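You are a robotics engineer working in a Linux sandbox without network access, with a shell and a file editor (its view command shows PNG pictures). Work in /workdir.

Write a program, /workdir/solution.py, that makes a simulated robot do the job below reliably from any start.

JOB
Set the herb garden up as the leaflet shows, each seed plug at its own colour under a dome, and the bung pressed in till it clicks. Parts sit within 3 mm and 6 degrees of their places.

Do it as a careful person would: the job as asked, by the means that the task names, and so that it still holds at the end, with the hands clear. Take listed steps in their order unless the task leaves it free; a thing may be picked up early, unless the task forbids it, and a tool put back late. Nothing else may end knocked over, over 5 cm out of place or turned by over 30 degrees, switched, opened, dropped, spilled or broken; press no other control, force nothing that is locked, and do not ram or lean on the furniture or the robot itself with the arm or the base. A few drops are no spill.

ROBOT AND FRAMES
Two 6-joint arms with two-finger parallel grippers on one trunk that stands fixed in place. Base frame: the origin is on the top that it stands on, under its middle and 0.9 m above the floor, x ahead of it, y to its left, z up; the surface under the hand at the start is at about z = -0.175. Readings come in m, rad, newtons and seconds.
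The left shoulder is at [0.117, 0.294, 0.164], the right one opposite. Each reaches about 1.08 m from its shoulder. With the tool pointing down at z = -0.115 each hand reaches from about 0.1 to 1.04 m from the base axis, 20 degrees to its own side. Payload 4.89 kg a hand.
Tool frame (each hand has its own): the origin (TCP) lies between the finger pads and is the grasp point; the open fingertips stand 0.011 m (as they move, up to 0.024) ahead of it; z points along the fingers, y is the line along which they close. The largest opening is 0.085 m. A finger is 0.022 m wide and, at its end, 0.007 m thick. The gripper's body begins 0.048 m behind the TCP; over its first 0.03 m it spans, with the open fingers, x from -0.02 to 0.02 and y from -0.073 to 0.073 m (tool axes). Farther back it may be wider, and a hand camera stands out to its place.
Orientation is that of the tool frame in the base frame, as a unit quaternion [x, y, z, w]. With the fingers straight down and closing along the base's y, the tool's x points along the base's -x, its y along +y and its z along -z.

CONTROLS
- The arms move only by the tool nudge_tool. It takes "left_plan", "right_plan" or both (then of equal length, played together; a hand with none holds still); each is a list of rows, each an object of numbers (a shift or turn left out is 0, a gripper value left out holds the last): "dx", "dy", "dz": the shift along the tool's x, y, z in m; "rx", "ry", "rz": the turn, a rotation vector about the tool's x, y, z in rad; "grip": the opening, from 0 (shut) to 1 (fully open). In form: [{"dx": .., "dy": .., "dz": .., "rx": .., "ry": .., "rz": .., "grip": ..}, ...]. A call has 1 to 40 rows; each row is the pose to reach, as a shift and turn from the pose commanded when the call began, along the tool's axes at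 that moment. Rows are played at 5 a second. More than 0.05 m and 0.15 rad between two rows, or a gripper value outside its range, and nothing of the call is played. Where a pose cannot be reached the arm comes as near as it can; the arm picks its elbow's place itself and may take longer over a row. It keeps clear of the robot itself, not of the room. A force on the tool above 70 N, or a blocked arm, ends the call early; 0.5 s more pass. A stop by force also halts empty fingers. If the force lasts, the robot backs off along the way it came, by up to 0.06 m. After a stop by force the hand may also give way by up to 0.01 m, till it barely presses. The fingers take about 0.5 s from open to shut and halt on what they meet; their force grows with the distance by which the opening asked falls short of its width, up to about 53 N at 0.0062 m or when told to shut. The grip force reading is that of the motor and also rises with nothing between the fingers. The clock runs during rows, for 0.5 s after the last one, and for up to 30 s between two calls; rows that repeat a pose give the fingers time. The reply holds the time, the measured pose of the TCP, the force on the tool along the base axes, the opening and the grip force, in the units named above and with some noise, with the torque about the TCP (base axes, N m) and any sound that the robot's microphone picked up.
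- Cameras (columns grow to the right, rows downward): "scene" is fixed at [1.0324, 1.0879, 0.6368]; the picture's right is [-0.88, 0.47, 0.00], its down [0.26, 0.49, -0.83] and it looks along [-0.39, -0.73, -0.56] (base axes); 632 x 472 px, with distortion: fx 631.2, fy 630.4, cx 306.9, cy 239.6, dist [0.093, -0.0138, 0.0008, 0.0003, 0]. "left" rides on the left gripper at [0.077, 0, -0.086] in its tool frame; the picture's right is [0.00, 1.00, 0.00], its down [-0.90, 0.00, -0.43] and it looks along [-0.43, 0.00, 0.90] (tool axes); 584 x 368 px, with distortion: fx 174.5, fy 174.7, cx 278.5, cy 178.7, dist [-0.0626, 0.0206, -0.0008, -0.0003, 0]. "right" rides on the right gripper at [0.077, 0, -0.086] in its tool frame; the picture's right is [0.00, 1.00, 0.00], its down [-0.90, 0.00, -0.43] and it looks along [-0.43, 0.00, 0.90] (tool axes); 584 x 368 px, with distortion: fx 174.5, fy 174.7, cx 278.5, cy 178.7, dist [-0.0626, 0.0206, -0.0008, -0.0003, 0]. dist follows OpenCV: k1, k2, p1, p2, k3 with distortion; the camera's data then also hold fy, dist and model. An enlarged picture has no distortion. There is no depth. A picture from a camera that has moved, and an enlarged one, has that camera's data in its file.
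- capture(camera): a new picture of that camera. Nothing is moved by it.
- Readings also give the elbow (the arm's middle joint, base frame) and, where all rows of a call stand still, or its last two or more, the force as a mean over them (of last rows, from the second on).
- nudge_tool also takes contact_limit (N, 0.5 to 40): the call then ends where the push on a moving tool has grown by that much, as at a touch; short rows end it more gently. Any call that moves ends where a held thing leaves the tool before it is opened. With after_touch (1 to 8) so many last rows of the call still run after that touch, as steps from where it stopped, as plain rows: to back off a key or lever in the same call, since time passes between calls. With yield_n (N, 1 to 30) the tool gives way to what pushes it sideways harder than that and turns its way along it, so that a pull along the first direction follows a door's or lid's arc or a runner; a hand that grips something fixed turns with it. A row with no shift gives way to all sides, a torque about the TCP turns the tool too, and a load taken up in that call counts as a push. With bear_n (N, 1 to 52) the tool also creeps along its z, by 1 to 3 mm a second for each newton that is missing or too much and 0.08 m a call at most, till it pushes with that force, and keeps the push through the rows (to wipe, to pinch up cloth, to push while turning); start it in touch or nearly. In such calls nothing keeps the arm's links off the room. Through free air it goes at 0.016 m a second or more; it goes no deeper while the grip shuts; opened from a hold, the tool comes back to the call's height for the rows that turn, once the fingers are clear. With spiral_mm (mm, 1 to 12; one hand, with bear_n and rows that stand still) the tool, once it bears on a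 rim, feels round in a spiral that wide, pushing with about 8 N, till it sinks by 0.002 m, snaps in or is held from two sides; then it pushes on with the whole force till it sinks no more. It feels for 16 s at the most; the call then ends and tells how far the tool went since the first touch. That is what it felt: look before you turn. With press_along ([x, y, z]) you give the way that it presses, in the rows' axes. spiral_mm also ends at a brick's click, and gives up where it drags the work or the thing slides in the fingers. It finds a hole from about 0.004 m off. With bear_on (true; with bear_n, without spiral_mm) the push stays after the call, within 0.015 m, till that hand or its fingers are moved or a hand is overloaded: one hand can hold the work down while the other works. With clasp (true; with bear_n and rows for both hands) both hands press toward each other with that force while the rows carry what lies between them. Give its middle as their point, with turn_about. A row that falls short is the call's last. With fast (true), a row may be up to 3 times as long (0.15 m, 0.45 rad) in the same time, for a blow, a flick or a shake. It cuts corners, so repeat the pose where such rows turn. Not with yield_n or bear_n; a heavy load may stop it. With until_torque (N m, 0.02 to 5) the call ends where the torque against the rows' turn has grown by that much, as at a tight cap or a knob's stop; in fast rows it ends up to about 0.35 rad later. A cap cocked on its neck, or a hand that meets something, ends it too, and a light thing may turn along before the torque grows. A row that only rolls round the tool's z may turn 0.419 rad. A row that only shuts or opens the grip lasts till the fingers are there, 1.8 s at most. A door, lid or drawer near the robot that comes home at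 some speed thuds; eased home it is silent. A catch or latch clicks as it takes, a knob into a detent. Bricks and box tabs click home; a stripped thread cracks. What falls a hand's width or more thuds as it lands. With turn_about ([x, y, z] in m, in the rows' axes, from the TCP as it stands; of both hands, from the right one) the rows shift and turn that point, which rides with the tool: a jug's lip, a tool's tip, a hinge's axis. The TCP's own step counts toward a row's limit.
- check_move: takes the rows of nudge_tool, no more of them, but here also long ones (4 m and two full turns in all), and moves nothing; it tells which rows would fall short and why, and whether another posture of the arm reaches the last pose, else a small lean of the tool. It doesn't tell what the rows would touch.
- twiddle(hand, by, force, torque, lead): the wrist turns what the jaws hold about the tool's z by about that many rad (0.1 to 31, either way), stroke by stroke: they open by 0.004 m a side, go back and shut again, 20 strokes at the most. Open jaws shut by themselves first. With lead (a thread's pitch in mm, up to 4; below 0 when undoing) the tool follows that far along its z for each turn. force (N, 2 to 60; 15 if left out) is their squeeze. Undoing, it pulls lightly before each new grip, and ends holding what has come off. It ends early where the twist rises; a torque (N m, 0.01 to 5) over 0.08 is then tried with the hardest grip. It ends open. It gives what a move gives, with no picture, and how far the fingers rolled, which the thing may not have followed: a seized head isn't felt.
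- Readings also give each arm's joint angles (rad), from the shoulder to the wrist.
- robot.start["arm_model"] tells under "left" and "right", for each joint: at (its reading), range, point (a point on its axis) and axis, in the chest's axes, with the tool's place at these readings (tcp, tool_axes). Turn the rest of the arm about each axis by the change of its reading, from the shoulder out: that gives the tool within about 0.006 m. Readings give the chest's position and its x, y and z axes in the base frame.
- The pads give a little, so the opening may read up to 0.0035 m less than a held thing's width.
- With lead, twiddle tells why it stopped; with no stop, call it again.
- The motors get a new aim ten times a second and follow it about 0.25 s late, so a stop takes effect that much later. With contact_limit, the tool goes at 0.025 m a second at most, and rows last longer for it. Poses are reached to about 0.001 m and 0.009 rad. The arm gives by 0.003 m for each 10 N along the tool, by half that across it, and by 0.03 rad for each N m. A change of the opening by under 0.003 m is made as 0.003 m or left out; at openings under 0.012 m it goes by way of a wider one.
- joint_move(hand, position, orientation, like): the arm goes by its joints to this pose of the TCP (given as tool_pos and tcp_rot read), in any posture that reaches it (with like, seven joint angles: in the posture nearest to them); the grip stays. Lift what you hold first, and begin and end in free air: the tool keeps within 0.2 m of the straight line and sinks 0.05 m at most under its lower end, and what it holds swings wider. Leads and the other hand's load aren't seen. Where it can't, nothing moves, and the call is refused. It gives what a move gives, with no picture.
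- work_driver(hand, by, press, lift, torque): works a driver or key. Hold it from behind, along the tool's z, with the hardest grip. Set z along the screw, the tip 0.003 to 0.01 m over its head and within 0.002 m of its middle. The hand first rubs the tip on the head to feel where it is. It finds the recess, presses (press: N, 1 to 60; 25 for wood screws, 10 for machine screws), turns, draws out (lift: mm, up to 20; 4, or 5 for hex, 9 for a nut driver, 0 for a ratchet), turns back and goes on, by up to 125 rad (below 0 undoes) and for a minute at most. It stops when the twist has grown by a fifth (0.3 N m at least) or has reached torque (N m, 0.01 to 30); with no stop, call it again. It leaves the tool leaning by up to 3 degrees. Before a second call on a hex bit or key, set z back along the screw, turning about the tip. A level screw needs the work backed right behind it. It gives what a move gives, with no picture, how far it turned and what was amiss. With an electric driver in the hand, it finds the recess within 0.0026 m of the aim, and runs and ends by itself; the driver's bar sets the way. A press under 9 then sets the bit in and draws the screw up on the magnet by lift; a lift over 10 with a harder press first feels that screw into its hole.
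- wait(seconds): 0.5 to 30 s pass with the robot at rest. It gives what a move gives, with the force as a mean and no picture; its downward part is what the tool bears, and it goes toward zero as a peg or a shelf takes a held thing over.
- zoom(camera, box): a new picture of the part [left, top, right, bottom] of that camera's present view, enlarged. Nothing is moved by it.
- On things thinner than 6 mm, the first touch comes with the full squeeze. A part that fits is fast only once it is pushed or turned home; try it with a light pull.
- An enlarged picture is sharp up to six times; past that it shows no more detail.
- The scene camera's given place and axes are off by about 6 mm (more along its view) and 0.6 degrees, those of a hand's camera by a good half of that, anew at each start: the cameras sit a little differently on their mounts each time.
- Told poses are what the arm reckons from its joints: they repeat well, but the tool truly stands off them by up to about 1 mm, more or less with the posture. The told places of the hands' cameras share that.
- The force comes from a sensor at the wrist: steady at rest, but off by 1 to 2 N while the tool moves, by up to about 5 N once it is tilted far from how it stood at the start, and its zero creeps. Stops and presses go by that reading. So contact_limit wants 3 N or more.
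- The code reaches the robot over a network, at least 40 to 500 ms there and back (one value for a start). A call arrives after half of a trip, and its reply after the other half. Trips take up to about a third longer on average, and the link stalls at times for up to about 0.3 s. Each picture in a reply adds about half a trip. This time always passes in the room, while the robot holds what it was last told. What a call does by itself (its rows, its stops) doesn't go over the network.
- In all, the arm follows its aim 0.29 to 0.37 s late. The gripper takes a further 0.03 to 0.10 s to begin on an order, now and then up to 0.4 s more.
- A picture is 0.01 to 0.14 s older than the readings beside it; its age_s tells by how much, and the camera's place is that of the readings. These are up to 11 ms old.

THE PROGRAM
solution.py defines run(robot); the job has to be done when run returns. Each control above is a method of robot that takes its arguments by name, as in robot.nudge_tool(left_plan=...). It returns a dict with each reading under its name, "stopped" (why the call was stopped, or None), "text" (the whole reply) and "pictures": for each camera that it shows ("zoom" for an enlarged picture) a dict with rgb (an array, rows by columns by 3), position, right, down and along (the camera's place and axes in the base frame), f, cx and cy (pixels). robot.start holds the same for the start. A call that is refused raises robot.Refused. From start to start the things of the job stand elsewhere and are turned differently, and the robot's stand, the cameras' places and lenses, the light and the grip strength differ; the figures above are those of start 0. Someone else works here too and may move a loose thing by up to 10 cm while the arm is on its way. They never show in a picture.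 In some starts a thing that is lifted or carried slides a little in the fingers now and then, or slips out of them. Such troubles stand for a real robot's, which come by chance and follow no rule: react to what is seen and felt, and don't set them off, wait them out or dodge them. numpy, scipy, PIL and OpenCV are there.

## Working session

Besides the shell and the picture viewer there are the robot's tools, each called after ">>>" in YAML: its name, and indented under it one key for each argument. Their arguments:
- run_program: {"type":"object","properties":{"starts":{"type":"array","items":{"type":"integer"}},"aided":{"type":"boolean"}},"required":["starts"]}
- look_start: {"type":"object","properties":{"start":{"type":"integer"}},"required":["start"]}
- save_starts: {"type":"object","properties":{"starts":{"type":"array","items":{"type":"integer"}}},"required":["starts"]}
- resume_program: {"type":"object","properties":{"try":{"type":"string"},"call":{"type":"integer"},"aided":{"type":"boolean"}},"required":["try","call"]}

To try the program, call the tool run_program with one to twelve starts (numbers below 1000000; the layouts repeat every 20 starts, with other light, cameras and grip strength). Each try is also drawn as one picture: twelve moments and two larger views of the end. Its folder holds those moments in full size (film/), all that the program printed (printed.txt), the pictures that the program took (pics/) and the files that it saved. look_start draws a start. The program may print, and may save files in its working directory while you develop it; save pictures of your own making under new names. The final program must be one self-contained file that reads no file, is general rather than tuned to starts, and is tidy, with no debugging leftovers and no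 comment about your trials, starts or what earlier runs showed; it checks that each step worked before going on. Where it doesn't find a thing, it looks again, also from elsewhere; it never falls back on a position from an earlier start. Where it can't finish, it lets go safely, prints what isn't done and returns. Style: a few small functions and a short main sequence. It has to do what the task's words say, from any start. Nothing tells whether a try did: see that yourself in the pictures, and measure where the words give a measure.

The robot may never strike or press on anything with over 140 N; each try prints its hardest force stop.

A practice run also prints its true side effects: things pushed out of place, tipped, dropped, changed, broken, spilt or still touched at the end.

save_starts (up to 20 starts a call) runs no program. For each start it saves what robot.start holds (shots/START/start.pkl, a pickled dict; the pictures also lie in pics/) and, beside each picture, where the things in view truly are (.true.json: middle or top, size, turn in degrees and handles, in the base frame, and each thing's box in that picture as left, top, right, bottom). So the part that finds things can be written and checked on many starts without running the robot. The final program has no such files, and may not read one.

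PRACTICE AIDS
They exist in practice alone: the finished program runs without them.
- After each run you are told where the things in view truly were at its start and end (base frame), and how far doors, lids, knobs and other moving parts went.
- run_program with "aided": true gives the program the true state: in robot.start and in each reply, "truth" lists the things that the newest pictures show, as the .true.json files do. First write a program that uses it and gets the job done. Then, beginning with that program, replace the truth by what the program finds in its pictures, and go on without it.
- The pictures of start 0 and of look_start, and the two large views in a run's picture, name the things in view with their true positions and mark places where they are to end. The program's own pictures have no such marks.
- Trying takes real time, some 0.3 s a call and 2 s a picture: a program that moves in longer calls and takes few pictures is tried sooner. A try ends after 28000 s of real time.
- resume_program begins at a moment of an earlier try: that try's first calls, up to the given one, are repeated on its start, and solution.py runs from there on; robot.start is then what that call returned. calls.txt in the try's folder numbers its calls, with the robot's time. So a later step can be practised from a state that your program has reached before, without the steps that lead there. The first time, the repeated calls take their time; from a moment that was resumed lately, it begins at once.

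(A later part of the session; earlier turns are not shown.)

```bash
cd /workdir; python3 -c "
import pickle,json
d=pickle.load(open('shots/11/start.pkl','rb'))
print(d['text']); print(d['arm_model'])
for c,p in d['pictures'].items(): print(c,{a:(b if a!='rgb' else b.shape) for a,b in p.items()})
for c in ['scene','left','right']:
  for t in json.load(open(f'shots/11/pics/000_{c}.true.json'))['things']: print(c,t)
for i in range(20):
    d=pickle.load(open(f'shots/{i}/start.pkl','rb'))
    print(i,d['chest position'],d['left_tcp_rot'],d['right_tcp_rot'],d['arm_model']['left']['point'][0],d['arm_model']['right']['point'][0],[ (round(p['f'],1),p['cx'],p['cy'],list(p['dist'])) for c,p in d['pictures'].items()])
"; ls -R /workdir | head -30
```

```text
t: 0.0
left_tool_pos: [0.468, 0.0801, 0.3431]
left_tcp_rot: [-0.001, 1.0, -0.001, 0.001]
left_wrist_force: [0.0, 0.0, 0.0]
left_wrist_torque: [0.0, 0.0, 0.0]
left_opening: 0.0852
left_grip_force: 0.2
left_joint angles: [0.44, 0.051, 0.0, 1.529, 1.581, 1.571, 0.44]
left_elbow: [0.076, 0.4039, 0.5881]
right_tool_pos: [0.5757, -0.3256, 0.311]
right_tcp_rot: [0.0, 1.0, 0.0, 0.0]
right_wrist_force: [0.0, 0.0, 0.0]
right_wrist_torque: [0.0, 0.0, 0.0]
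right_opening: 0.0852
right_grip_force: 0.0
right_joint angles: [-0.079, 0.038, 0.0, 1.623, 1.662, 1.571, -0.079]
right_elbow: [0.0771, -0.4139, 0.5891]
chest position: [0.0001, 0.0001, 0.164]
chest axes: [[1.0, 0.0004, 0.0], [-0.0004, 1.0, 0.0], [0.0, 0.0, 1.0]]
{'left': {'at': [0.43982, 0.05079, 0.0, 1.52908, 1.58197, 1.57062, 0.44052], 'range': [[-2.96706, 2.96706], [-1.65806, 1.95477], [0.0, 0.0], [0.03491, 2.86234], [-1.15192, 4.76475], [-2.96706, 2.96706], [-3.05433, 3.05433]], 'point': [[0.06, 0.42, 0.0], [0.0012, 0.2951, 0.0], [0.0012, 0.2951, 0.0], [0.0766, 0.4045, 0.4245], [0.4312, 0.2375, 0.4209], [0.3771, 0.1226, 0.4209], [0.4678, 0.08, 0.3211]], 'axis': [[0.0, 0.0, -1.0], [0.4258, 0.9048, 0.0], [0.0, 0.0, 0.0], [0.4258, 0.9048, 0.0], [-0.4258, -0.9048, 0.0], [0.9048, -0.4258, 0.0021], [-0.0019, 0.001, 1.0]], 'slides': [False, False, False, False, False, False, False], 'tcp': [0.4681, 0.0798, 0.1791], 'tool_axes': [[-1.0, -0.0006, -0.0019], [-0.0006, 1.0, -0.0011], [0.0019, -0.001, -1.0]]}, 'right': {'at': [-0.07784, 0.0384, 0.0, 1.62333, 1.6619, 1.57097, -0.07837], 'range': [[-2.96706, 2.96706], [-1.65806, 1.95477], [0.0, 0.0], [0.03491, 2.86234], [-1.15192, 4.76475], [-2.96706, 2.96706], [-3.05433, 3.05433]], 'point': [[0.06, -0.42, 0.0], [0.0707, -0.2824, 0.0], [0.0707, -0.2824, 0.0], [0.0768, -0.4143, 0.4247], [0.466, -0.4447, 0.3891], [0.4759, -0.318, 0.3891], [0.5756, -0.3258, 0.2891]], 'axis': [[0.0, 0.0, 1.0], [0.0778, 0.997, 0.0], [0.0, 0.0, 0.0], [0.0778, 0.997, 0.0], [-0.0778, -0.997, 0.0], [-0.997, 0.0778, -0.0002], [0.0002, -0.0001, -1.0]], 'slides': [False, False, False, False, False, False, False], 'tcp': [0.5756, -0.3258, 0.1471], 'tool_axes': [[-1.0, -0.0005, -0.0002], [-0.0005, 1.0, -0.0001], [0.0002, -0.0001, -1.0]]}}
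scene {'position': array([-0.1366,  0.8348,  0.6566]), 'right': array([-0.8615, -0.5078,  0.    ]), 'down': array([-0.2722,  0.4617, -0.8443]), 'along': array([ 0.4287, -0.7273, -0.5359]), 'f': 557.1, 'cx': 306.9, 'cy': 239.6, 'fy': 556.4, 'dist': array([ 0.093 , -0.0138,  0.0008,  0.0003,  0.    ]), 'model': 'radial', 'age_s': 0.026, 'rgb': (472, 632, 3)}
right {'position': array([ 0.4994, -0.3251,  0.3964]), 'right': array([0.e+00, 1.e+00, 9.e-04]), 'down': array([ 9.019e-01, -4.000e-04,  4.319e-01]), 'along': array([ 4.319e-01,  8.000e-04, -9.019e-01]), 'f': 174.5, 'cx': 278.5, 'cy': 178.7, 'fy': 174.7, 'dist': array([-0.0626,  0.0206, -0.0008, -0.0003,  0.    ]), 'model': 'radial', 'age_s': 0.025, 'rgb': (368, 584, 3)}
left {'position': array([0.3904, 0.0796, 0.4294]), 'right': array([-2.e-04,  1.e+00, -2.e-04]), 'down': array([9.013e-01, 3.000e-04, 4.333e-01]), 'along': array([ 4.333e-01, -1.000e-04, -9.013e-01]), 'f': 174.5, 'cx': 278.5, 'cy': 178.7, 'fy': 174.7, 'dist': array([-0.0626,  0.0206, -0.0008, -0.0003,  0.    ]), 'model': 'radial', 'age_s': 0.026, 'rgb': (368, 584, 3)}
scene {'name': 'herb garden tank', 'centre': [0.253, 0.08, 0.035], 'size': [0.252, 0.166, 0.07], 'yaw': 15.0, 'tilt': 0, 'foot_top_z': [0.0, 0.07], 'box': [261, 229, 404, 317]}
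scene {'name': 'little water pump', 'centre': [0.206, 0.308, 0.026], 'size': [0.032, 0.032, 0.043], 'yaw': -92.0, 'tilt': 0, 'foot_top_z': [0.004, 0.047], 'box': [281, 352, 296, 382]}
scene {'name': 'planting deck', 'centre': [0.412, 0.4, 0.017], 'size': [0.24, 0.12, 0.026], 'yaw': -92.0, 'tilt': 0, 'foot_top_z': [0.004, 0.03], 'box': [59, 308, 230, 436]}
scene {'name': 'black net cup', 'centre': [0.446, -0.109, 0.025], 'size': [0.045, 0.043, 0.042], 'yaw': -90.0, 'tilt': 0, 'foot_top_z': [0.004, 0.046], 'box': [289, 200, 308, 223]}
scene {'name': 'basil seed plug', 'centre': [0.372, -0.237, 0.031], 'size': [0.025, 0.025, 0.054], 'yaw': -90.0, 'tilt': 0, 'foot_top_z': [0.004, 0.058], 'box': [348, 184, 359, 207]}
scene {'name': 'clear sprouting dome', 'centre': [0.446, -0.301, 0.021], 'size': [0.046, 0.043, 0.034], 'yaw': -90.0, 'tilt': 0, 'foot_top_z': [0.004, 0.038], 'box': [329, 173, 347, 192]}
scene {'name': 'black net cup', 'centre': [0.446, -0.237, 0.025], 'size': [0.045, 0.043, 0.042], 'yaw': -90.0, 'tilt': 0, 'foot_top_z': [0.004, 0.046], 'box': [316, 180, 335, 200]}
scene {'name': 'clear sprouting dome', 'centre': [0.372, -0.109, 0.021], 'size': [0.046, 0.043, 0.034], 'yaw': -90.0, 'tilt': 0, 'foot_top_z': [0.004, 0.038], 'box': [317, 213, 337, 234]}
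scene {'name': 'black net cup', 'centre': [0.372, -0.173, 0.025], 'size': [0.045, 0.043, 0.042], 'yaw': -90.0, 'tilt': 0, 'foot_top_z': [0.004, 0.046], 'box': [331, 197, 351, 219]}
scene {'name': 'dill seed plug', 'centre': [0.446, -0.173, 0.031], 'size': [0.025, 0.025, 0.054], 'yaw': -90.0, 'tilt': 0, 'foot_top_z': [0.004, 0.058], 'box': [308, 187, 318, 210]}
scene {'name': 'clear sprouting dome', 'centre': [0.298, -0.237, 0.021], 'size': [0.046, 0.043, 0.034], 'yaw': -90.0, 'tilt': 0, 'foot_top_z': [0.004, 0.038], 'box': [371, 198, 391, 216]}
scene {'name': 'black net cup', 'centre': [0.372, -0.301, 0.025], 'size': [0.045, 0.043, 0.042], 'yaw': -90.0, 'tilt': 0, 'foot_top_z': [0.004, 0.046], 'box': [356, 176, 374, 196]}
scene {'name': 'mint seed plug', 'centre': [0.27, -0.181, 0.031], 'size': [0.025, 0.025, 0.054], 'yaw': -34.0, 'tilt': 0, 'foot_top_z': [0.004, 0.058], 'box': [377, 204, 389, 228]}
scene {'name': 'clear sprouting dome', 'centre': [0.224, -0.109, 0.021], 'size': [0.046, 0.043, 0.034], 'yaw': -90.0, 'tilt': 0, 'foot_top_z': [0.004, 0.038], 'box': [377, 231, 399, 245]}
scene {'name': 'black net cup', 'centre': [0.298, -0.109, 0.025], 'size': [0.045, 0.043, 0.042], 'yaw': -90.0, 'tilt': 0, 'foot_top_z': [0.004, 0.046], 'box': [347, 217, 368, 240]}
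scene {'name': 'thyme seed plug', 'centre': [0.298, -0.301, 0.031], 'size': [0.025, 0.025, 0.054], 'yaw': -90.0, 'tilt': 0, 'foot_top_z': [0.004, 0.058], 'box': [388, 180, 398, 204]}
left {'name': 'herb garden tank', 'centre': [0.253, 0.08, 0.035], 'size': [0.252, 0.166, 0.07], 'yaw': 15.0, 'tilt': 0, 'foot_top_z': [0.0, 0.07], 'box': [208, -31, 331, 99]}
left {'name': 'little water pump', 'centre': [0.206, 0.308, 0.026], 'size': [0.032, 0.032, 0.043], 'yaw': -92.0, 'tilt': 0, 'foot_top_z': [0.004, 0.047], 'box': [393, -33, 427, -4]}
left {'name': 'planting deck', 'centre': [0.412, 0.4, 0.017], 'size': [0.24, 0.12, 0.026], 'yaw': -92.0, 'tilt': 0, 'foot_top_z': [0.004, 0.03], 'box': [357, 73, 479, 136]}
left {'name': 'black net cup', 'centre': [0.446, -0.109, 0.025], 'size': [0.045, 0.043, 0.042], 'yaw': -90.0, 'tilt': 0, 'foot_top_z': [0.004, 0.046], 'box': [177, 113, 201, 134]}
left {'name': 'basil seed plug', 'centre': [0.372, -0.237, 0.031], 'size': [0.025, 0.025, 0.054], 'yaw': -90.0, 'tilt': 0, 'foot_top_z': [0.004, 0.058], 'box': [104, 80, 135, 94]}
left {'name': 'clear sprouting dome', 'centre': [0.446, -0.301, 0.021], 'size': [0.046, 0.043, 0.034], 'yaw': -90.0, 'tilt': 0, 'foot_top_z': [0.004, 0.038], 'box': [96, 113, 124, 135]}
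left {'name': 'black net cup', 'centre': [0.446, -0.237, 0.025], 'size': [0.045, 0.043, 0.042], 'yaw': -90.0, 'tilt': 0, 'foot_top_z': [0.004, 0.046], 'box': [119, 114, 147, 136]}
left {'name': 'clear sprouting dome', 'centre': [0.372, -0.109, 0.021], 'size': [0.046, 0.043, 0.034], 'yaw': -90.0, 'tilt': 0, 'foot_top_z': [0.004, 0.038], 'box': [172, 73, 199, 98]}
left {'name': 'black net cup', 'centre': [0.372, -0.173, 0.025], 'size': [0.045, 0.043, 0.042], 'yaw': -90.0, 'tilt': 0, 'foot_top_z': [0.004, 0.046], 'box': [137, 73, 166, 99]}
left {'name': 'dill seed plug', 'centre': [0.446, -0.173, 0.031], 'size': [0.025, 0.025, 0.054], 'yaw': -90.0, 'tilt': 0, 'foot_top_z': [0.004, 0.058], 'box': [149, 118, 172, 131]}
left {'name': 'clear sprouting dome', 'centre': [0.298, -0.237, 0.021], 'size': [0.046, 0.043, 0.034], 'yaw': -90.0, 'tilt': 0, 'foot_top_z': [0.004, 0.038], 'box': [91, 26, 129, 60]}
left {'name': 'black net cup', 'centre': [0.372, -0.301, 0.025], 'size': [0.045, 0.043, 0.042], 'yaw': -90.0, 'tilt': 0, 'foot_top_z': [0.004, 0.046], 'box': [71, 74, 108, 99]}
left {'name': 'mint seed plug', 'centre': [0.27, -0.181, 0.031], 'size': [0.025, 0.025, 0.054], 'yaw': -34.0, 'tilt': 0, 'foot_top_z': [0.004, 0.058], 'box': [109, 8, 145, 34]}
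left {'name': 'clear sprouting dome', 'centre': [0.224, -0.109, 0.021], 'size': [0.046, 0.043, 0.034], 'yaw': -90.0, 'tilt': 0, 'foot_top_z': [0.004, 0.038], 'box': [149, -32, 184, 12]}
left {'name': 'black net cup', 'centre': [0.298, -0.109, 0.025], 'size': [0.045, 0.043, 0.042], 'yaw': -90.0, 'tilt': 0, 'foot_top_z': [0.004, 0.046], 'box': [158, 25, 187, 56]}
left {'name': 'thyme seed plug', 'centre': [0.298, -0.301, 0.031], 'size': [0.025, 0.025, 0.054], 'yaw': -90.0, 'tilt': 0, 'foot_top_z': [0.004, 0.058], 'box': [39, 26, 89, 51]}
right {'name': 'herb garden tank', 'centre': [0.253, 0.08, 0.035], 'size': [0.252, 0.166, 0.07], 'yaw': 15.0, 'tilt': 0, 'foot_top_z': [0.0, 0.07], 'box': [471, -100, 713, 36]}
right {'name': 'little water pump', 'centre': [0.206, 0.308, 0.026], 'size': [0.032, 0.032, 0.043], 'yaw': -92.0, 'tilt': 0, 'foot_top_z': [0.004, 0.047]}
right {'name': 'planting deck', 'centre': [0.412, 0.4, 0.017], 'size': [0.24, 0.12, 0.026], 'yaw': -92.0, 'tilt': 0, 'foot_top_z': [0.004, 0.03], 'box': [595, 3, 673, 75]}
right {'name': 'black net cup', 'centre': [0.446, -0.109, 0.025], 'size': [0.045, 0.043, 0.042], 'yaw': -90.0, 'tilt': 0, 'foot_top_z': [0.004, 0.046], 'box': [381, 49, 412, 79]}
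right {'name': 'basil seed plug', 'centre': [0.372, -0.237, 0.031], 'size': [0.025, 0.025, 0.054], 'yaw': -90.0, 'tilt': 0, 'foot_top_z': [0.004, 0.058], 'box': [323, -4, 343, 25]}
right {'name': 'clear sprouting dome', 'centre': [0.446, -0.301, 0.021], 'size': [0.046, 0.043, 0.034], 'yaw': -90.0, 'tilt': 0, 'foot_top_z': [0.004, 0.038], 'box': [279, 48, 304, 79]}
right {'name': 'black net cup', 'centre': [0.446, -0.237, 0.025], 'size': [0.045, 0.043, 0.042], 'yaw': -90.0, 'tilt': 0, 'foot_top_z': [0.004, 0.046], 'box': [315, 48, 341, 77]}
right {'name': 'clear sprouting dome', 'centre': [0.372, -0.109, 0.021], 'size': [0.046, 0.043, 0.034], 'yaw': -90.0, 'tilt': 0, 'foot_top_z': [0.004, 0.038], 'box': [386, -5, 422, 36]}
right {'name': 'black net cup', 'centre': [0.372, -0.173, 0.025], 'size': [0.045, 0.043, 0.042], 'yaw': -90.0, 'tilt': 0, 'foot_top_z': [0.004, 0.046], 'box': [356, -9, 387, 29]}
right {'name': 'dill seed plug', 'centre': [0.446, -0.173, 0.031], 'size': [0.025, 0.025, 0.054], 'yaw': -90.0, 'tilt': 0, 'foot_top_z': [0.004, 0.058], 'box': [351, 55, 374, 73]}
right {'name': 'clear sprouting dome', 'centre': [0.298, -0.237, 0.021], 'size': [0.046, 0.043, 0.034], 'yaw': -90.0, 'tilt': 0, 'foot_top_z': [0.004, 0.038], 'box': [323, -31, 342, -22]}
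right {'name': 'black net cup', 'centre': [0.372, -0.301, 0.025], 'size': [0.045, 0.043, 0.042], 'yaw': -90.0, 'tilt': 0, 'foot_top_z': [0.004, 0.046], 'box': [279, -10, 307, 27]}
right {'name': 'mint seed plug', 'centre': [0.27, -0.181, 0.031], 'size': [0.025, 0.025, 0.054], 'yaw': -34.0, 'tilt': 0, 'foot_top_z': [0.004, 0.058]}
right {'name': 'clear sprouting dome', 'centre': [0.224, -0.109, 0.021], 'size': [0.046, 0.043, 0.034], 'yaw': -90.0, 'tilt': 0, 'foot_top_z': [0.004, 0.038]}
right {'name': 'black net cup', 'centre': [0.298, -0.109, 0.025], 'size': [0.045, 0.043, 0.042], 'yaw': -90.0, 'tilt': 0, 'foot_top_z': [0.004, 0.046]}
right {'name': 'thyme seed plug', 'centre': [0.298, -0.301, 0.031], 'size': [0.025, 0.025, 0.054], 'yaw': -90.0, 'tilt': 0, 'foot_top_z': [0.004, 0.058]}
0 [0.0001, -0.0, 0.1639] [0.0, 1.0, 0.0, 0.0] [0.0, 1.0, 0.0, 0.0] [0.06, 0.42, 0.0] [0.06, -0.42, 0.0] [(631.2, 306.9, 239.6, [np.float64(0.093), np.float64(-0.0138), np.float64(0.0008), np.float64(0.0003), np.float64(0.0)]), (174.5, 278.5, 178.7, [np.float64(-0.0626), np.float64(0.0206), np.float64(-0.0008), np.float64(-0.0003), np.float64(0.0)]), (174.5, 278.5, 178.7, [np.float64(-0.0626), np.float64(0.0206), np.float64(-0.0008), np.float64(-0.0003), np.float64(0.0)])]
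1 [-0.0, 0.0003, 0.1639] [0.0, 1.0, 0.0, 0.0] [0.0, 1.0, 0.001, 0.0] [0.06, 0.42, 0.0] [0.06, -0.42, 0.0] [(571.6, 306.9, 239.6, [np.float64(0.093), np.float64(-0.0138), np.float64(0.0008), np.float64(0.0003), np.float64(0.0)]), (174.5, 278.5, 178.7, [np.float64(-0.0626), np.float64(0.0206), np.float64(-0.0008), np.float64(-0.0003), np.float64(0.0)]), (174.5, 278.5, 178.7, [np.float64(-0.0626), np.float64(0.0206), np.float64(-0.0008), np.float64(-0.0003), np.float64(0.0)])]
2 [0.0001, 0.0001, 0.164] [0.0, 1.0, 0.0, 0.0] [0.0, 1.0, 0.0, 0.0] [0.06, 0.42, 0.0] [0.06, -0.42, 0.0] [(611.1, 306.9, 239.6, [np.float64(0.093), np.float64(-0.0138), np.float64(0.0008), np.float64(0.0003), np.float64(0.0)]), (174.5, 278.5, 178.7, [np.float64(-0.0626), np.float64(0.0206), np.float64(-0.0008), np.float64(-0.0003), np.float64(0.0)]), (174.5, 278.5, 178.7, [np.float64(-0.0626), np.float64(0.0206), np.float64(-0.0008), np.float64(-0.0003), np.float64(0.0)])]
3 [0.0001, 0.0001, 0.164] [0.001, 1.0, 0.0, 0.0] [0.0, 1.0, 0.0, 0.0] [0.06, 0.42, 0.0] [0.06, -0.42, 0.0] [(578.9, 306.9, 239.6, [np.float64(0.093), np.float64(-0.0138), np.float64(0.0008), np.float64(0.0003), np.float64(0.0)]), (174.5, 278.5, 178.7, [np.float64(-0.0626), np.float64(0.0206), np.float64(-0.0008), np.float64(-0.0003), np.float64(0.0)]), (174.5, 278.5, 178.7, [np.float64(-0.0626), np.float64(0.0206), np.float64(-0.0008), np.float64(-0.0003), np.float64(0.0)])]
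4 [0.0, 0.0, 0.1638] [0.0, 1.0, 0.0, 0.0] [0.0, 1.0, 0.001, 0.001] [0.06, 0.42, 0.0] [0.06, -0.42, 0.0] [(631.2, 306.9, 239.6, [np.float64(0.093), np.float64(-0.0138), np.float64(0.0008), np.float64(0.0003), np.float64(0.0)]), (174.5, 278.5, 178.7, [np.float64(-0.0626), np.float64(0.0206), np.float64(-0.0008), np.float64(-0.0003), np.float64(0.0)]), (174.5, 278.5, 178.7, [np.float64(-0.0626), np.float64(0.0206), np.float64(-0.0008), np.float64(-0.0003), np.float64(0.0)])]
5 [0.0, 0.0001, 0.1637] [0.0, 1.0, 0.0, 0.0] [0.0, 1.0, 0.0, 0.0] [0.06, 0.42, 0.0] [0.06, -0.42, 0.0] [(461.2, 306.9, 239.6, [np.float64(0.093), np.float64(-0.0138), np.float64(0.0008), np.float64(0.0003), np.float64(0.0)]), (174.5, 278.5, 178.7, [np.float64(-0.0626), np.float64(0.0206), np.float64(-0.0008), np.float64(-0.0003), np.float64(0.0)]), (174.5, 278.5, 178.7, [np.float64(-0.0626), np.float64(0.0206), np.float64(-0.0008), np.float64(-0.0003), np.float64(0.0)])]
6 [0.0001, -0.0002, 0.1639] [0.001, 1.0, 0.001, 0.0] [0.001, 1.0, 0.001, 0.001] [0.06, 0.42, 0.0] [0.06, -0.42, 0.0] [(536.3, 306.9, 239.6, [np.float64(0.093), np.float64(-0.0138), np.float64(0.0008), np.float64(0.0003), np.float64(0.0)]), (174.5, 278.5, 178.7, [np.float64(-0.0626), np.float64(0.0206), np.float64(-0.0008), np.float64(-0.0003), np.float64(0.0)]), (174.5, 278.5, 178.7, [np.float64(-0.0626), np.float64(0.0206), np.float64(-0.0008), np.float64(-0.0003), np.float64(0.0)])]
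7 [0.0001, 0.0001, 0.1641] [0.001, 1.0, 0.0, -0.001] [0.0, 1.0, 0.0, 0.0] [0.06, 0.42, 0.0] [0.06, -0.42, 0.0] [(479.0, 306.9, 239.6, [np.float64(0.093), np.float64(-0.0138), np.float64(0.0008), np.float64(0.0003), np.float64(0.0)]), (174.5, 278.5, 178.7, [np.float64(-0.0626), np.float64(0.0206), np.float64(-0.0008), np.float64(-0.0003), np.float64(0.0)]), (174.5, 278.5, 178.7, [np.float64(-0.0626), np.float64(0.0206), np.float64(-0.0008), np.float64(-0.0003), np.float64(0.0)])]
8 [0.0, 0.0, 0.1641] [0.0, 1.0, 0.0, 0.0] [0.0, 1.0, 0.0, 0.0] [0.06, 0.42, 0.0] [0.06, -0.42, 0.0] [(575.9, 306.9, 239.6, [np.float64(0.093), np.float64(-0.0138), np.float64(0.0008), np.float64(0.0003), np.float64(0.0)]), (174.5, 278.5, 178.7, [np.float64(-0.0626), np.float64(0.0206), np.float64(-0.0008), np.float64(-0.0003), np.float64(0.0)]), (174.5, 278.5, 178.7, [np.float64(-0.0626), np.float64(0.0206), np.float64(-0.0008), np.float64(-0.0003), np.float64(0.0)])]
9 [0.0, -0.0, 0.1639] [0.0, 1.0, 0.0, 0.0] [0.0, 1.0, 0.0, 0.001] [0.06, 0.42, 0.0] [0.06, -0.42, 0.0] [(587.2, 306.9, 239.6, [np.float64(0.093), np.float64(-0.0138), np.float64(0.0008), np.float64(0.0003), np.float64(0.0)]), (174.5, 278.5, 178.7, [np.float64(-0.0626), np.float64(0.0206), np.float64(-0.0008), np.float64(-0.0003), np.float64(0.0)]), (174.5, 278.5, 178.7, [np.float64(-0.0626), np.float64(0.0206), np.float64(-0.0008), np.float64(-0.0003), np.float64(0.0)])]
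10 [0.0001, -0.0001, 0.1641] [0.0, 1.0, 0.0, 0.0] [0.0, 1.0, 0.0, 0.0] [0.06, 0.42, 0.0] [0.06, -0.42, 0.0] [(475.8, 306.9, 239.6, [np.float64(0.093), np.float64(-0.0138), np.float64(0.0008), np.float64(0.0003), np.float64(0.0)]), (174.5, 278.5, 178.7, [np.float64(-0.0626), np.float64(0.0206), np.float64(-0.0008), np.float64(-0.0003), np.float64(0.0)]), (174.5, 278.5, 178.7, [np.float64(-0.0626), np.float64(0.0206), np.float64(-0.0008), np.float64(-0.0003), np.float64(0.0)])]
11 [0.0001, 0.0001, 0.164] [-0.001, 1.0, -0.001, 0.001] [0.0, 1.0, 0.0, 0.0] [0.06, 0.42, 0.0] [0.06, -0.42, 0.0] [(557.1, 306.9, 239.6, [np.float64(0.093), np.float64(-0.0138), np.float64(0.0008), np.float64(0.0003), np.float64(0.0)]), (174.5, 278.5, 178.7, [np.float64(-0.0626), np.float64(0.0206), np.float64(-0.0008), np.float64(-0.0003), np.float64(0.0)]), (174.5, 278.5, 178.7, [np.float64(-0.0626), np.float64(0.0206), np.float64(-0.0008), np.float64(-0.0003), np.float64(0.0)])]
12 [0.0, 0.0001, 0.1638] [0.0, 1.0, 0.0, 0.0] [0.001, 1.0, 0.0, -0.001] [0.06, 0.42, 0.0] [0.06, -0.42, 0.0] [(631.2, 306.9, 239.6, [np.float64(0.093), np.float64(-0.0138), np.float64(0.0008), np.float64(0.0003), np.float64(0.0)]), (174.5, 278.5, 178.7, [np.float64(-0.0626), np.float64(0.0206), np.float64(-0.0008), np.float64(-0.0003), np.float64(0.0)]), (174.5, 278.5, 178.7, [np.float64(-0.0626), np.float64(0.0206), np.float64(-0.0008), np.float64(-0.0003), np.float64(0.0)])]
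13 [0.0, -0.0, 0.1642] [0.0, 1.0, -0.001, 0.0] [0.0, 1.0, 0.0, 0.0] [0.06, 0.42, 0.0] [0.06, -0.42, 0.0] [(562.5, 306.9, 239.6, [np.float64(0.093), np.float64(-0.0138), np.float64(0.0008), np.float64(0.0003), np.float64(0.0)]), (174.5, 278.5, 178.7, [np.float64(-0.0626), np.float64(0.0206), np.float64(-0.0008), np.float64(-0.0003), np.float64(0.0)]), (174.5, 278.5, 178.7, [np.float64(-0.0626), np.float64(0.0206), np.float64(-0.0008), np.float64(-0.0003), np.float64(0.0)])]
14 [0.0001, 0.0, 0.164] [0.0, 1.0, 0.0, 0.0] [0.0, 1.0, 0.0, 0.0] [0.06, 0.42, 0.0] [0.06, -0.42, 0.0] [(577.4, 306.9, 239.6, [np.float64(0.093), np.float64(-0.0138), np.float64(0.0008), np.float64(0.0003), np.float64(0.0)]), (174.5, 278.5, 178.7, [np.float64(-0.0626), np.float64(0.0206), np.float64(-0.0008), np.float64(-0.0003), np.float64(0.0)]), (174.5, 278.5, 178.7, [np.float64(-0.0626), np.float64(0.0206), np.float64(-0.0008), np.float64(-0.0003), np.float64(0.0)])]
15 [-0.0, 0.0, 0.164] [0.002, 1.0, 0.001, 0.0] [0.0, 1.0, 0.0, 0.001] [0.06, 0.42, 0.0] [0.06, -0.42, 0.0] [(631.2, 306.9, 239.6, [np.float64(0.093), np.float64(-0.0138), np.float64(0.0008), np.float64(0.0003), np.float64(0.0)]), (174.5, 278.5, 178.7, [np.float64(-0.0626), np.float64(0.0206), np.float64(-0.0008), np.float64(-0.0003), np.float64(0.0)]), (174.5, 278.5, 178.7, [np.float64(-0.0626), np.float64(0.0206), np.float64(-0.0008), np.float64(-0.0003), np.float64(0.0)])]
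16 [0.0001, -0.0, 0.1639] [0.001, 1.0, 0.0, 0.002] [0.0, 1.0, 0.0, 0.0] [0.06, 0.42, 0.0] [0.06, -0.42, 0.0] [(631.2, 306.9, 239.6, [np.float64(0.093), np.float64(-0.0138), np.float64(0.0008), np.float64(0.0003), np.float64(0.0)]), (174.5, 278.5, 178.7, [np.float64(-0.0626), np.float64(0.0206), np.float64(-0.0008), np.float64(-0.0003), np.float64(0.0)]), (174.5, 278.5, 178.7, [np.float64(-0.0626), np.float64(0.0206), np.float64(-0.0008), np.float64(-0.0003), np.float64(0.0)])]
17 [0.0002, 0.0001, 0.1641] [0.0, 1.0, 0.0, 0.001] [-0.001, 1.0, 0.0, 0.0] [0.06, 0.42, 0.0] [0.06, -0.42, 0.0] [(543.2, 306.9, 239.6, [np.float64(0.093), np.float64(-0.0138), np.float64(0.0008), np.float64(0.0003), np.float64(0.0)]), (174.5, 278.5, 178.7, [np.float64(-0.0626), np.float64(0.0206), np.float64(-0.0008), np.float64(-0.0003), np.float64(0.0)]), (174.5, 278.5, 178.7, [np.float64(-0.0626), np.float64(0.0206), np.float64(-0.0008), np.float64(-0.0003), np.float64(0.0)])]
18 [-0.0, -0.0, 0.1639] [0.001, 1.0, -0.001, 0.0] [0.001, 1.0, 0.0, -0.001] [0.06, 0.42, 0.0] [0.06, -0.42, 0.0] [(553.9, 306.9, 239.6, [np.float64(0.093), np.float64(-0.0138), np.float64(0.0008), np.float64(0.0003), np.float64(0.0)]), (174.5, 278.5, 178.7, [np.float64(-0.0626), np.float64(0.0206), np.float64(-0.0008), np.float64(-0.0003), np.float64(0.0)]), (174.5, 278.5, 178.7, [np.float64(-0.0626), np.float64(0.0206), np.float64(-0.0008), np.float64(-0.0003), np.float64(0.0)])]
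19 [0.0, -0.0001, 0.1639] [0.0, 1.0, 0.0, 0.0] [0.0, 1.0, 0.0, 0.0] [0.06, 0.42, 0.0] [0.06, -0.42, 0.0] [(631.2, 306.9, 239.6, [np.float64(0.093), np.float64(-0.0138), np.float64(0.0008), np.float64(0.0003), np.float64(0.0)]), (174.5, 278.5, 178.7, [np.float64(-0.0626), np.float64(0.0206), np.float64(-0.0008), np.float64(-0.0003), np.float64(0.0)]), (174.5, 278.5, 178.7, [np.float64(-0.0626), np.float64(0.0206), np.float64(-0.0008), np.float64(-0.0003), np.float64(0.0)])]
/workdir:
pics
runs
shots
start0
v

/workdir/pics:

/workdir/runs:
002_start11

/workdir/runs/002_start11:
pics

/workdir/runs/002_start11/pics:
000_left.json
000_left.png
000_right.json
000_right.png
000_scene.json
000_scene.png

/workdir/shots:
0
1
10
11
12
13
```

View /workdir/runs/002_start11/pics/000_scene.png

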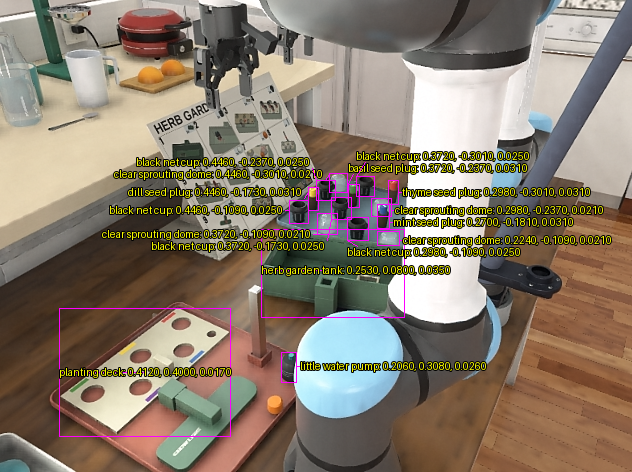

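```bash
cd /workdir; python3 -c "
import cv2,numpy as np
ims=[cv2.imread(f'shots/11/pics/000_{c}.png') for c in ['left','right']]+[cv2.imread(f'shots/1/pics/000_{c}.png') for c in ['left','right']]
cv2.imwrite('v/a.png',cv2.resize(np.vstack([np.hstack(ims[:2]),np.hstack(ims[2:])]),None,fx=1.5,fy=1.5,interpolation=cv2.INTER_CUBIC))
"
```

```text
(no output)
```

View /workdir/v/a.png

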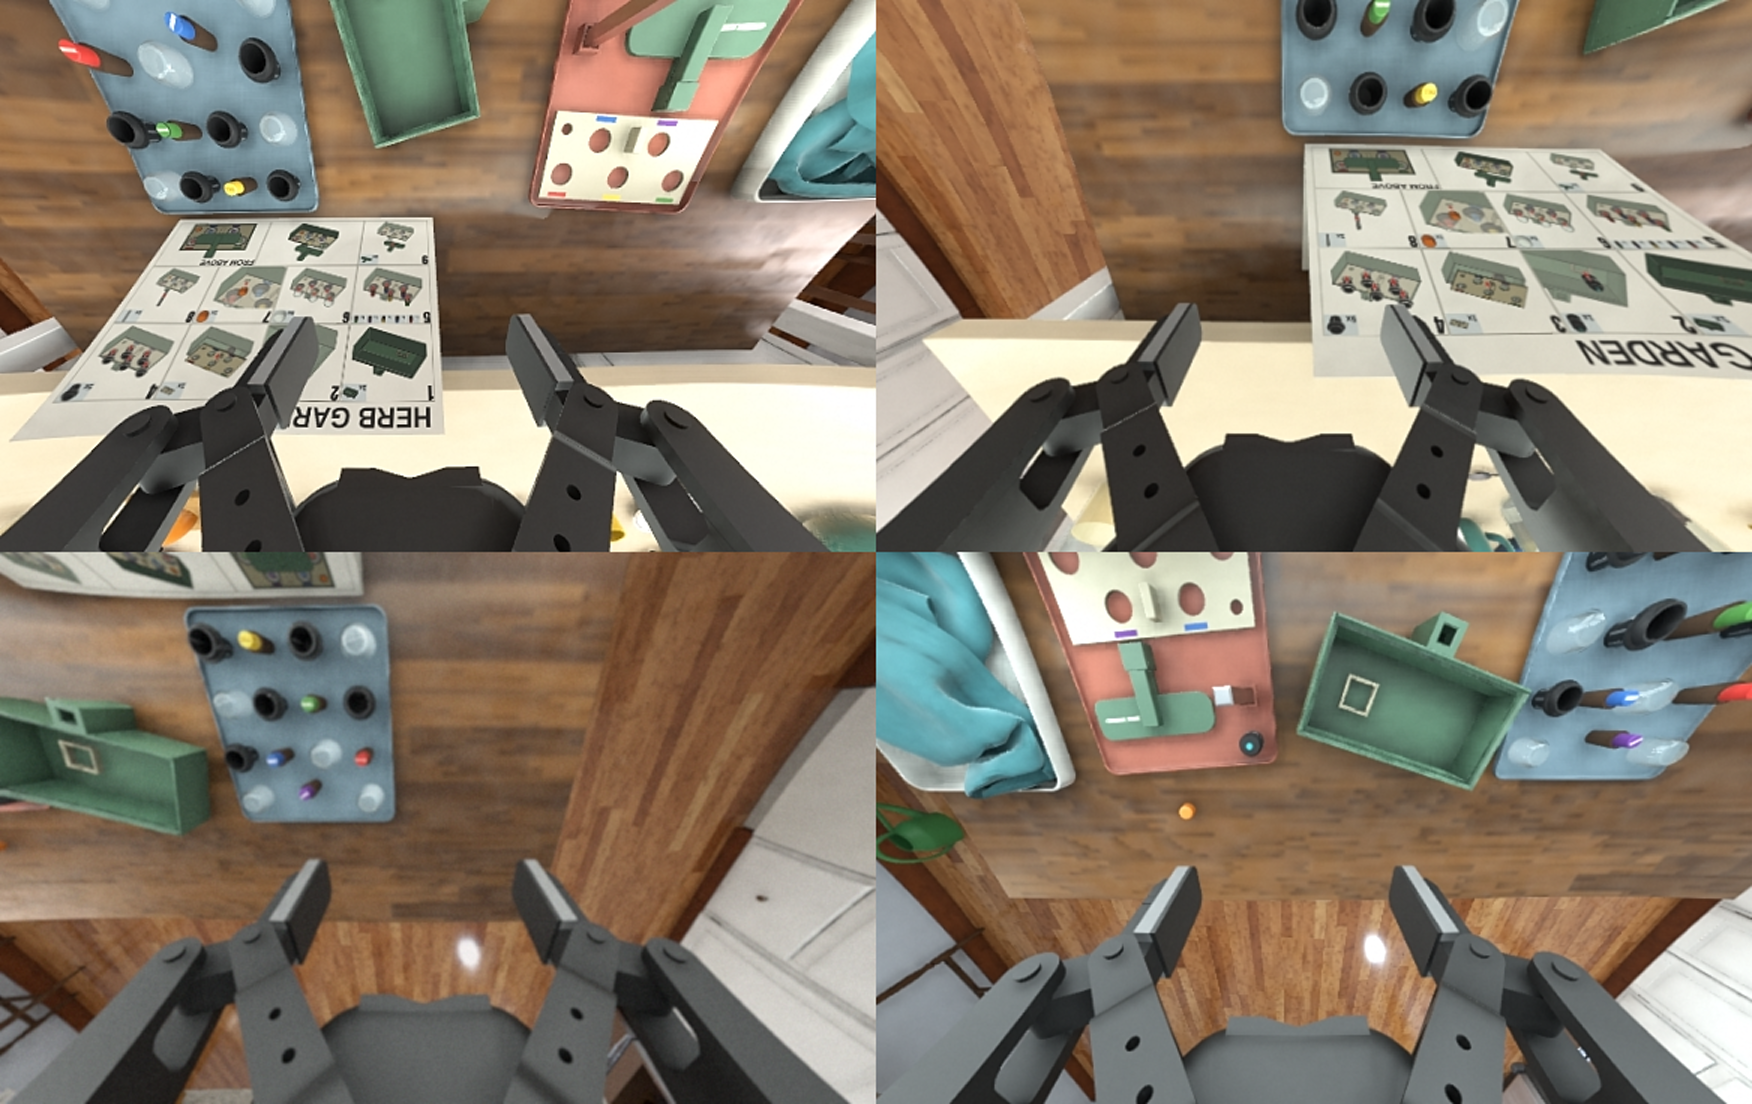

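```bash
cd /workdir; cat > solution.py <<'EOF'
import numpy as np
def run(robot):
    r = robot.nudge_tool(left_plan=[{"dy":0.03*i,"dx":0.0, "dz":-0.01*i} for i in range(1,11)])
    print(r.keys(), r['text'], r['pictures'].keys())
    r = robot.capture(camera="scene")
    for box in [(350,0,632,290),(400,10,530,110),(480,70,610,170),(370,70,500,170),(450,120,580,220),(350,120,480,220),(430,180,560,280),(110,10,310,160),(200,110,340,265),(300,200,480,340)]:
        r = robot.zoom(camera="scene", box=list(box))
        p=r['pictures']['zoom']
        print({k:(v if k!='rgb' else v.shape) for k,v in p.items()})
    print(r['text'])
EOF
```

```text
(no output)
```

>>> run_program:
  starts: [1]
  aided: true

```text
start 1: the program ran to its end; ended at 7 s after 12 calls; force stops 0; side effects: hg leaflet is still touched; picture: runs/003_start1/film.png
truly, at the start (base frame, m): herb garden tank middle [0.553, -0.049, -0.14], turned 73.0 degrees; little water pump middle [0.615, -0.258, -0.149], turned 94.0 degrees; planting deck middle [0.42, -0.371, -0.158], turned 94.0 degrees; black net cup middle [0.404, 0.159, -0.15], turned 90.0 degrees; basil seed plug middle [0.478, 0.287, -0.144], turned 90.0 degrees; clear sprouting dome middle [0.404, 0.351, -0.154], turned 90.0 degrees; black net cup middle [0.404, 0.287, -0.15], turned 90.0 degrees; chive seed plug middle [0.604, 0.26, -0.144], turned 124.0 degrees; clear sprouting dome middle [0.478, 0.159, -0.154], turned 90.0 degrees; black net cup middle [0.478, 0.223, -0.15], turned 90.0 degrees; dill seed plug middle [0.404, 0.223, -0.144], turned 90.0 degrees; clear sprouting dome middle [0.552, 0.287, -0.154], turned 90.0 degrees; black net cup middle [0.478, 0.351, -0.15], turned 90.0 degrees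; mint seed plug middle [0.552, 0.223, -0.144], turned 90.0 degrees; clear sprouting dome middle [0.626, 0.159, -0.154], turned 90.0 degrees; black net cup middle [0.552, 0.159, -0.15], turned 90.0 degrees
truly, at the end (base frame, m): herb garden tank middle [0.553, -0.049, -0.14], turned 73.0 degrees; little water pump middle [0.615, -0.258, -0.149], turned 94.0 degrees; planting deck middle [0.42, -0.371, -0.158], turned 94.0 degrees; black net cup middle [0.404, 0.159, -0.15], turned 90.0 degrees; basil seed plug middle [0.478, 0.287, -0.144], turned 90.0 degrees; clear sprouting dome middle [0.404, 0.351, -0.154], turned 90.0 degrees; black net cup middle [0.404, 0.287, -0.15], turned 90.0 degrees; chive seed plug middle [0.604, 0.26, -0.144], turned 124.0 degrees; clear sprouting dome middle [0.478, 0.159, -0.154], turned 90.0 degrees; black net cup middle [0.478, 0.223, -0.15], turned 90.0 degrees; dill seed plug middle [0.404, 0.223, -0.144], turned 90.0 degrees; clear sprouting dome middle [0.552, 0.287, -0.154], turned 90.0 degrees; black net cup middle [0.478, 0.351, -0.15], turned 90.0 degrees; mint seed plug middle [0.552, 0.223, -0.144], turned 90.0 degrees; clear sprouting dome middle [0.626, 0.159, -0.154], turned 90.0 degrees; black net cup middle [0.552, 0.159, -0.15], turned 90.0 degrees
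15, -0.4649]), 'along': array([-0.2695, -0.3789, -0.8853]), 'f': 941.8, 'cx': 105.2, 'cy': 389.3, 'age_s': 0.03, 'rgb': (472, 632, 3)}
{'position': array([0.8429, 0.4676, 0.778 ]), 'right': array([-0.8149,  0.5796,  0.    ]), 'down': array([ 0.5131,  0.7215, -0.4649]), 'along': array([-0.2695, -0.3789, -0.8853]), 'f': 2735.3, 'cx': -427.7, 'cy': 1083.0, 'age_s': 0.056, 'rgb': (472, 632, 3)}
{'position': array([0.8429, 0.4676, 0.778 ]), 'right': array([-0.8149,  0.5796,  0.    ]), 'down': array([ 0.5131,  0.7215, -0.4649]), 'along': array([-0.2695, -0.3789, -0.8853]), 'f': 2722.0, 'cx': -793.6, 'cy': 796.7, 'age_s': 0.052, 'rgb': (472, 632, 3)}
{'position': array([0.8429, 0.4676, 0.778 ]), 'right': array([-0.8149,  0.5796,  0.    ]), 'down': array([ 0.5131,  0.7215, -0.4649]), 'along': array([-0.2695, -0.3789, -0.8853]), 'f': 2715.4, 'cx': -286.1, 'cy': 799.8, 'age_s': 0.049, 'rgb': (472, 632, 3)}
{'position': array([0.8429, 0.4676, 0.778 ]), 'right': array([-0.8149,  0.5796,  0.    ]), 'down': array([ 0.5131,  0.7215, -0.4649]), 'along': array([-0.2695, -0.3789, -0.8853]), 'f': 2719.8, 'cx': -658.1, 'cy': 564.5, 'age_s': 0.049, 'rgb': (472, 632, 3)}
{'position': array([0.8429, 0.4676, 0.778 ]), 'right': array([-0.8149,  0.5796,  0.    ]), 'down': array([ 0.5131,  0.7215, -0.4649]), 'along': array([-0.2695, -0.3789, -0.8853]), 'f': 2706.6, 'cx': -192.0, 'cy': 564.8, 'age_s': 0.048, 'rgb': (472, 632, 3)}
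{'position': array([0.8429, 0.4676, 0.778 ]), 'right': array([-0.8149,  0.5796,  0.    ]), 'down': array([ 0.5131,  0.7215, -0.4649]), 'along': array([-0.2695, -0.3789, -0.8853]), 'f': 2711.0, 'cx': -564.2, 'cy': 281.7, 'age_s': 0.042, 'rgb': (472, 632, 3)}
{'position': array([0.8429, 0.4676, 0.778 ]), 'right': array([-0.8149,  0.5796,  0.    ]), 'down': array([ 0.5131,  0.7215, -0.4649]), 'along': array([-0.2695, -0.3789, -0.8853]), 'f': 1824.0, 'cx': 621.5, 'cy': 724.0, 'age_s': 0.041, 'rgb': (472, 632, 3)}
{'position': array([0.8429, 0.4676, 0.778 ]), 'right': array([-0.8149,  0.5796,  0.    ]), 'down': array([ 0.5131,  0.7215, -0.4649]), 'along': array([-0.2695, -0.3789, -0.8853]), 'f': 1746.0, 'cx': 428.1, 'cy': 394.7, 'age_s': 0.034, 'rgb': (472, 632, 3)}
{'position': array([0.8429, 0.4676, 0.778 ]), 'right': array([-0.8149,  0.5796,  0.    ]), 'down': array([ 0.5131,  0.7215, -0.4649]), 'along': array([-0.2695, -0.3789, -0.8853]), 'f': 1931.5, 'cx': 37.6, 'cy': 133.8, 'age_s': 0.044, 'rgb': (472, 632, 3)}
3.38 times; it has an f, cx and cy of its own
```

```bash
cd /workdir; ls runs/003_start1 runs/003_start1/*/; head -c 2500 runs/003_start1/printed.txt; cat runs/003_start1/calls.txt
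```

```text
runs/003_start1:
calls.txt
film
film.png
pics
printed.txt
solution.py

runs/003_start1/film/:
00_0s.png
01_0s.png
02_0s.png
03_3s.png
04_3s.png
05_3s.png
06_3s.png
07_3s.png
08_3s.png
09_7s.png
10_7s.png
11_7s.png

runs/003_start1/pics/:
000_left.json
000_left.png
000_right.json
000_right.png
000_scene.json
000_scene.png
002_scene.json
002_scene.png
003_zoom.json
003_zoom.png
004_zoom.json
004_zoom.png
005_zoom.json
005_zoom.png
006_zoom.json
006_zoom.png
007_zoom.json
007_zoom.png
008_zoom.json
008_zoom.png
009_zoom.json
009_zoom.png
010_zoom.json
010_zoom.png
011_zoom.json
011_zoom.png
012_zoom.json
012_zoom.png
dict_keys(['stopped', 'text', 't', 'left_tool_pos', 'left_tcp_rot', 'left_wrist_force', 'left_wrist_torque', 'left_opening', 'left_grip_force', 'left_joint angles', 'left_elbow', 'right_tool_pos', 'right_tcp_rot', 'right_wrist_force', 'right_wrist_torque', 'right_opening', 'right_grip_force', 'right_joint angles', 'right_elbow', "left joints allow a turn about the tool's z of", 'the left upper arm leant on something, up to 10 N', 'chest position', 'chest axes', 'truth', 'pictures']) t: 2.8
left_tool_pos: [0.5451, 0.7338, 0.2643]
left_tcp_rot: [0.0, 1.0, -0.001, 0.0]
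left_wrist_force: [0.8, -0.5, -0.2]
left_wrist_torque: [0.07, 0.11, 0.0]
left_opening: 0.0851
left_grip_force: 0.1
left_joint angles: [-0.808, 0.183, 0.0, 1.581, 1.763, 1.569, -0.81]
left_elbow: [0.119, 0.4711, 0.582]
right_tool_pos: [0.6277, -0.1974, 0.1488]
right_tcp_rot: [0.0, 1.0, 0.001, 0.001]
right_wrist_force: [0.0, -0.4, 0.0]
right_wrist_torque: [0.06, 0.0, 0.0]
right_opening: 0.0851
right_grip_force: 0.2
right_joint angles: [0.152, 0.344, 0.0, 1.686, 2.032, 1.569, 0.152]
right_elbow: [0.2, -0.3921, 0.5639]
left joints allow a turn about the tool's z of: [2.094, -3.84]
the left upper arm leant on something, up to 10 N
chest position: [-0.0, 0.0003, 0.1639]
chest axes: [[1.0, 0.0001, 0.0], [-0.0001, 1.0, 0.0001], [0.0, -0.0001, 1.0]] dict_keys([])
{'position': array([0.8429, 0.4676, 0.778 ]), 'right': array([-0.8149,  0.5796,  0.    ]), 'down': array([ 0.5131,  0.7215, -0.4649]), 'along': array([-0.2695, -0.3789, -0.8853]), 'f': 941.8, 'cx': 105.2, 'cy': 389.3, 'age_s': 0.03, 'rgb': (472, 632, 3)}
{'position': array([0.8429, 0.4676, 0.778 ]), 'right': array([-0.8149,  0.5796,  0.    ]), 'down': array([ 0.5131,  0.7215, -0.4649]), 'along': array([-0.2695, -0.3789, -0.8853]), 'f': 2735.3, 'cx': -427.7, 'cy': 1083.0, 'age_s': 0.056, 'rgb': (472, 632, 3)}
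{'position': array([0.8429, 0.4676, 0.778 ]), 'right': array([-0.8149,  0.5796,  0.    ]), 'down': array([ 0.5131,  0.7215, -0.4649]), 'along': array([-0.2695, -0.3789, -0.8853]), 'f': 2722.0, 'cx': -793.6, 'cy': 796.7, 'age_s': 0.052, 'rgb': (472, 632, 3)}
{'position': array([0.8429, 0.4676, 0.778 ]), 'right': array([-0.8149,  0.5796,  0.    ]), 'down': array([ 0.5131,  0.7215, -0.4649]), 'along': array([-0.2695, -0.3789, -0.8853]), 'f': 2715.4, 'cx': -286.1, 'cy': 799.8, 'age_s': 0.049, 'rgb': (472, 632, 3)}
{'position': array([0.8429, 0.4676, 0.778 ]), 'right': array([-0.8149,  0.5796,  0.    ]), 'down': array([ 0.5131,  0.7215, -0.4649]1 2.8 s nudge_tool
2 3.0 s capture
3 3.4 s zoom
4 3.8 s zoom
5 4.1 s zoom
6 4.4 s zoom
7 4.7 s zoom
8 5.0 s zoom
9 5.4 s zoom
10 5.7 s zoom
11 6.0 s zoom
12 6.3 s zoom
```

View /workdir/runs/003_start1/film.png

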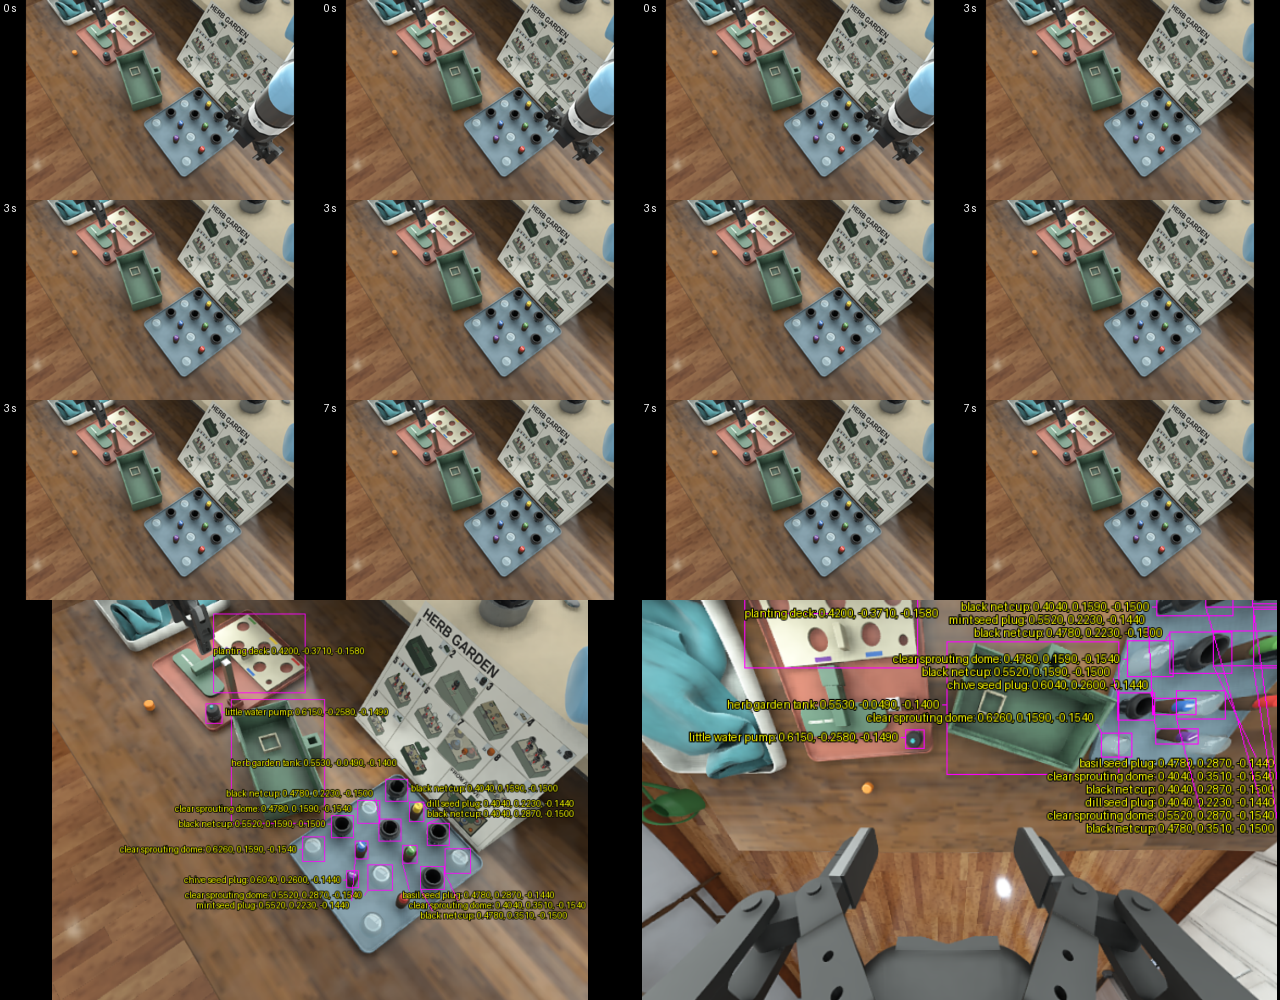

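```bash
cd /workdir; python3 -c "
import cv2,numpy as np
ims=[cv2.imread(f'runs/003_start1/pics/{i:03d}_zoom.png') for i in range(3,13)]
cv2.imwrite('v/a.png',np.vstack([np.hstack(ims[:3]),np.hstack(ims[3:6])]))
cv2.imwrite('v/b.png',np.vstack([np.hstack(ims[6:8]),np.hstack(ims[8:10])]))
"
```

```text
(no output)
```

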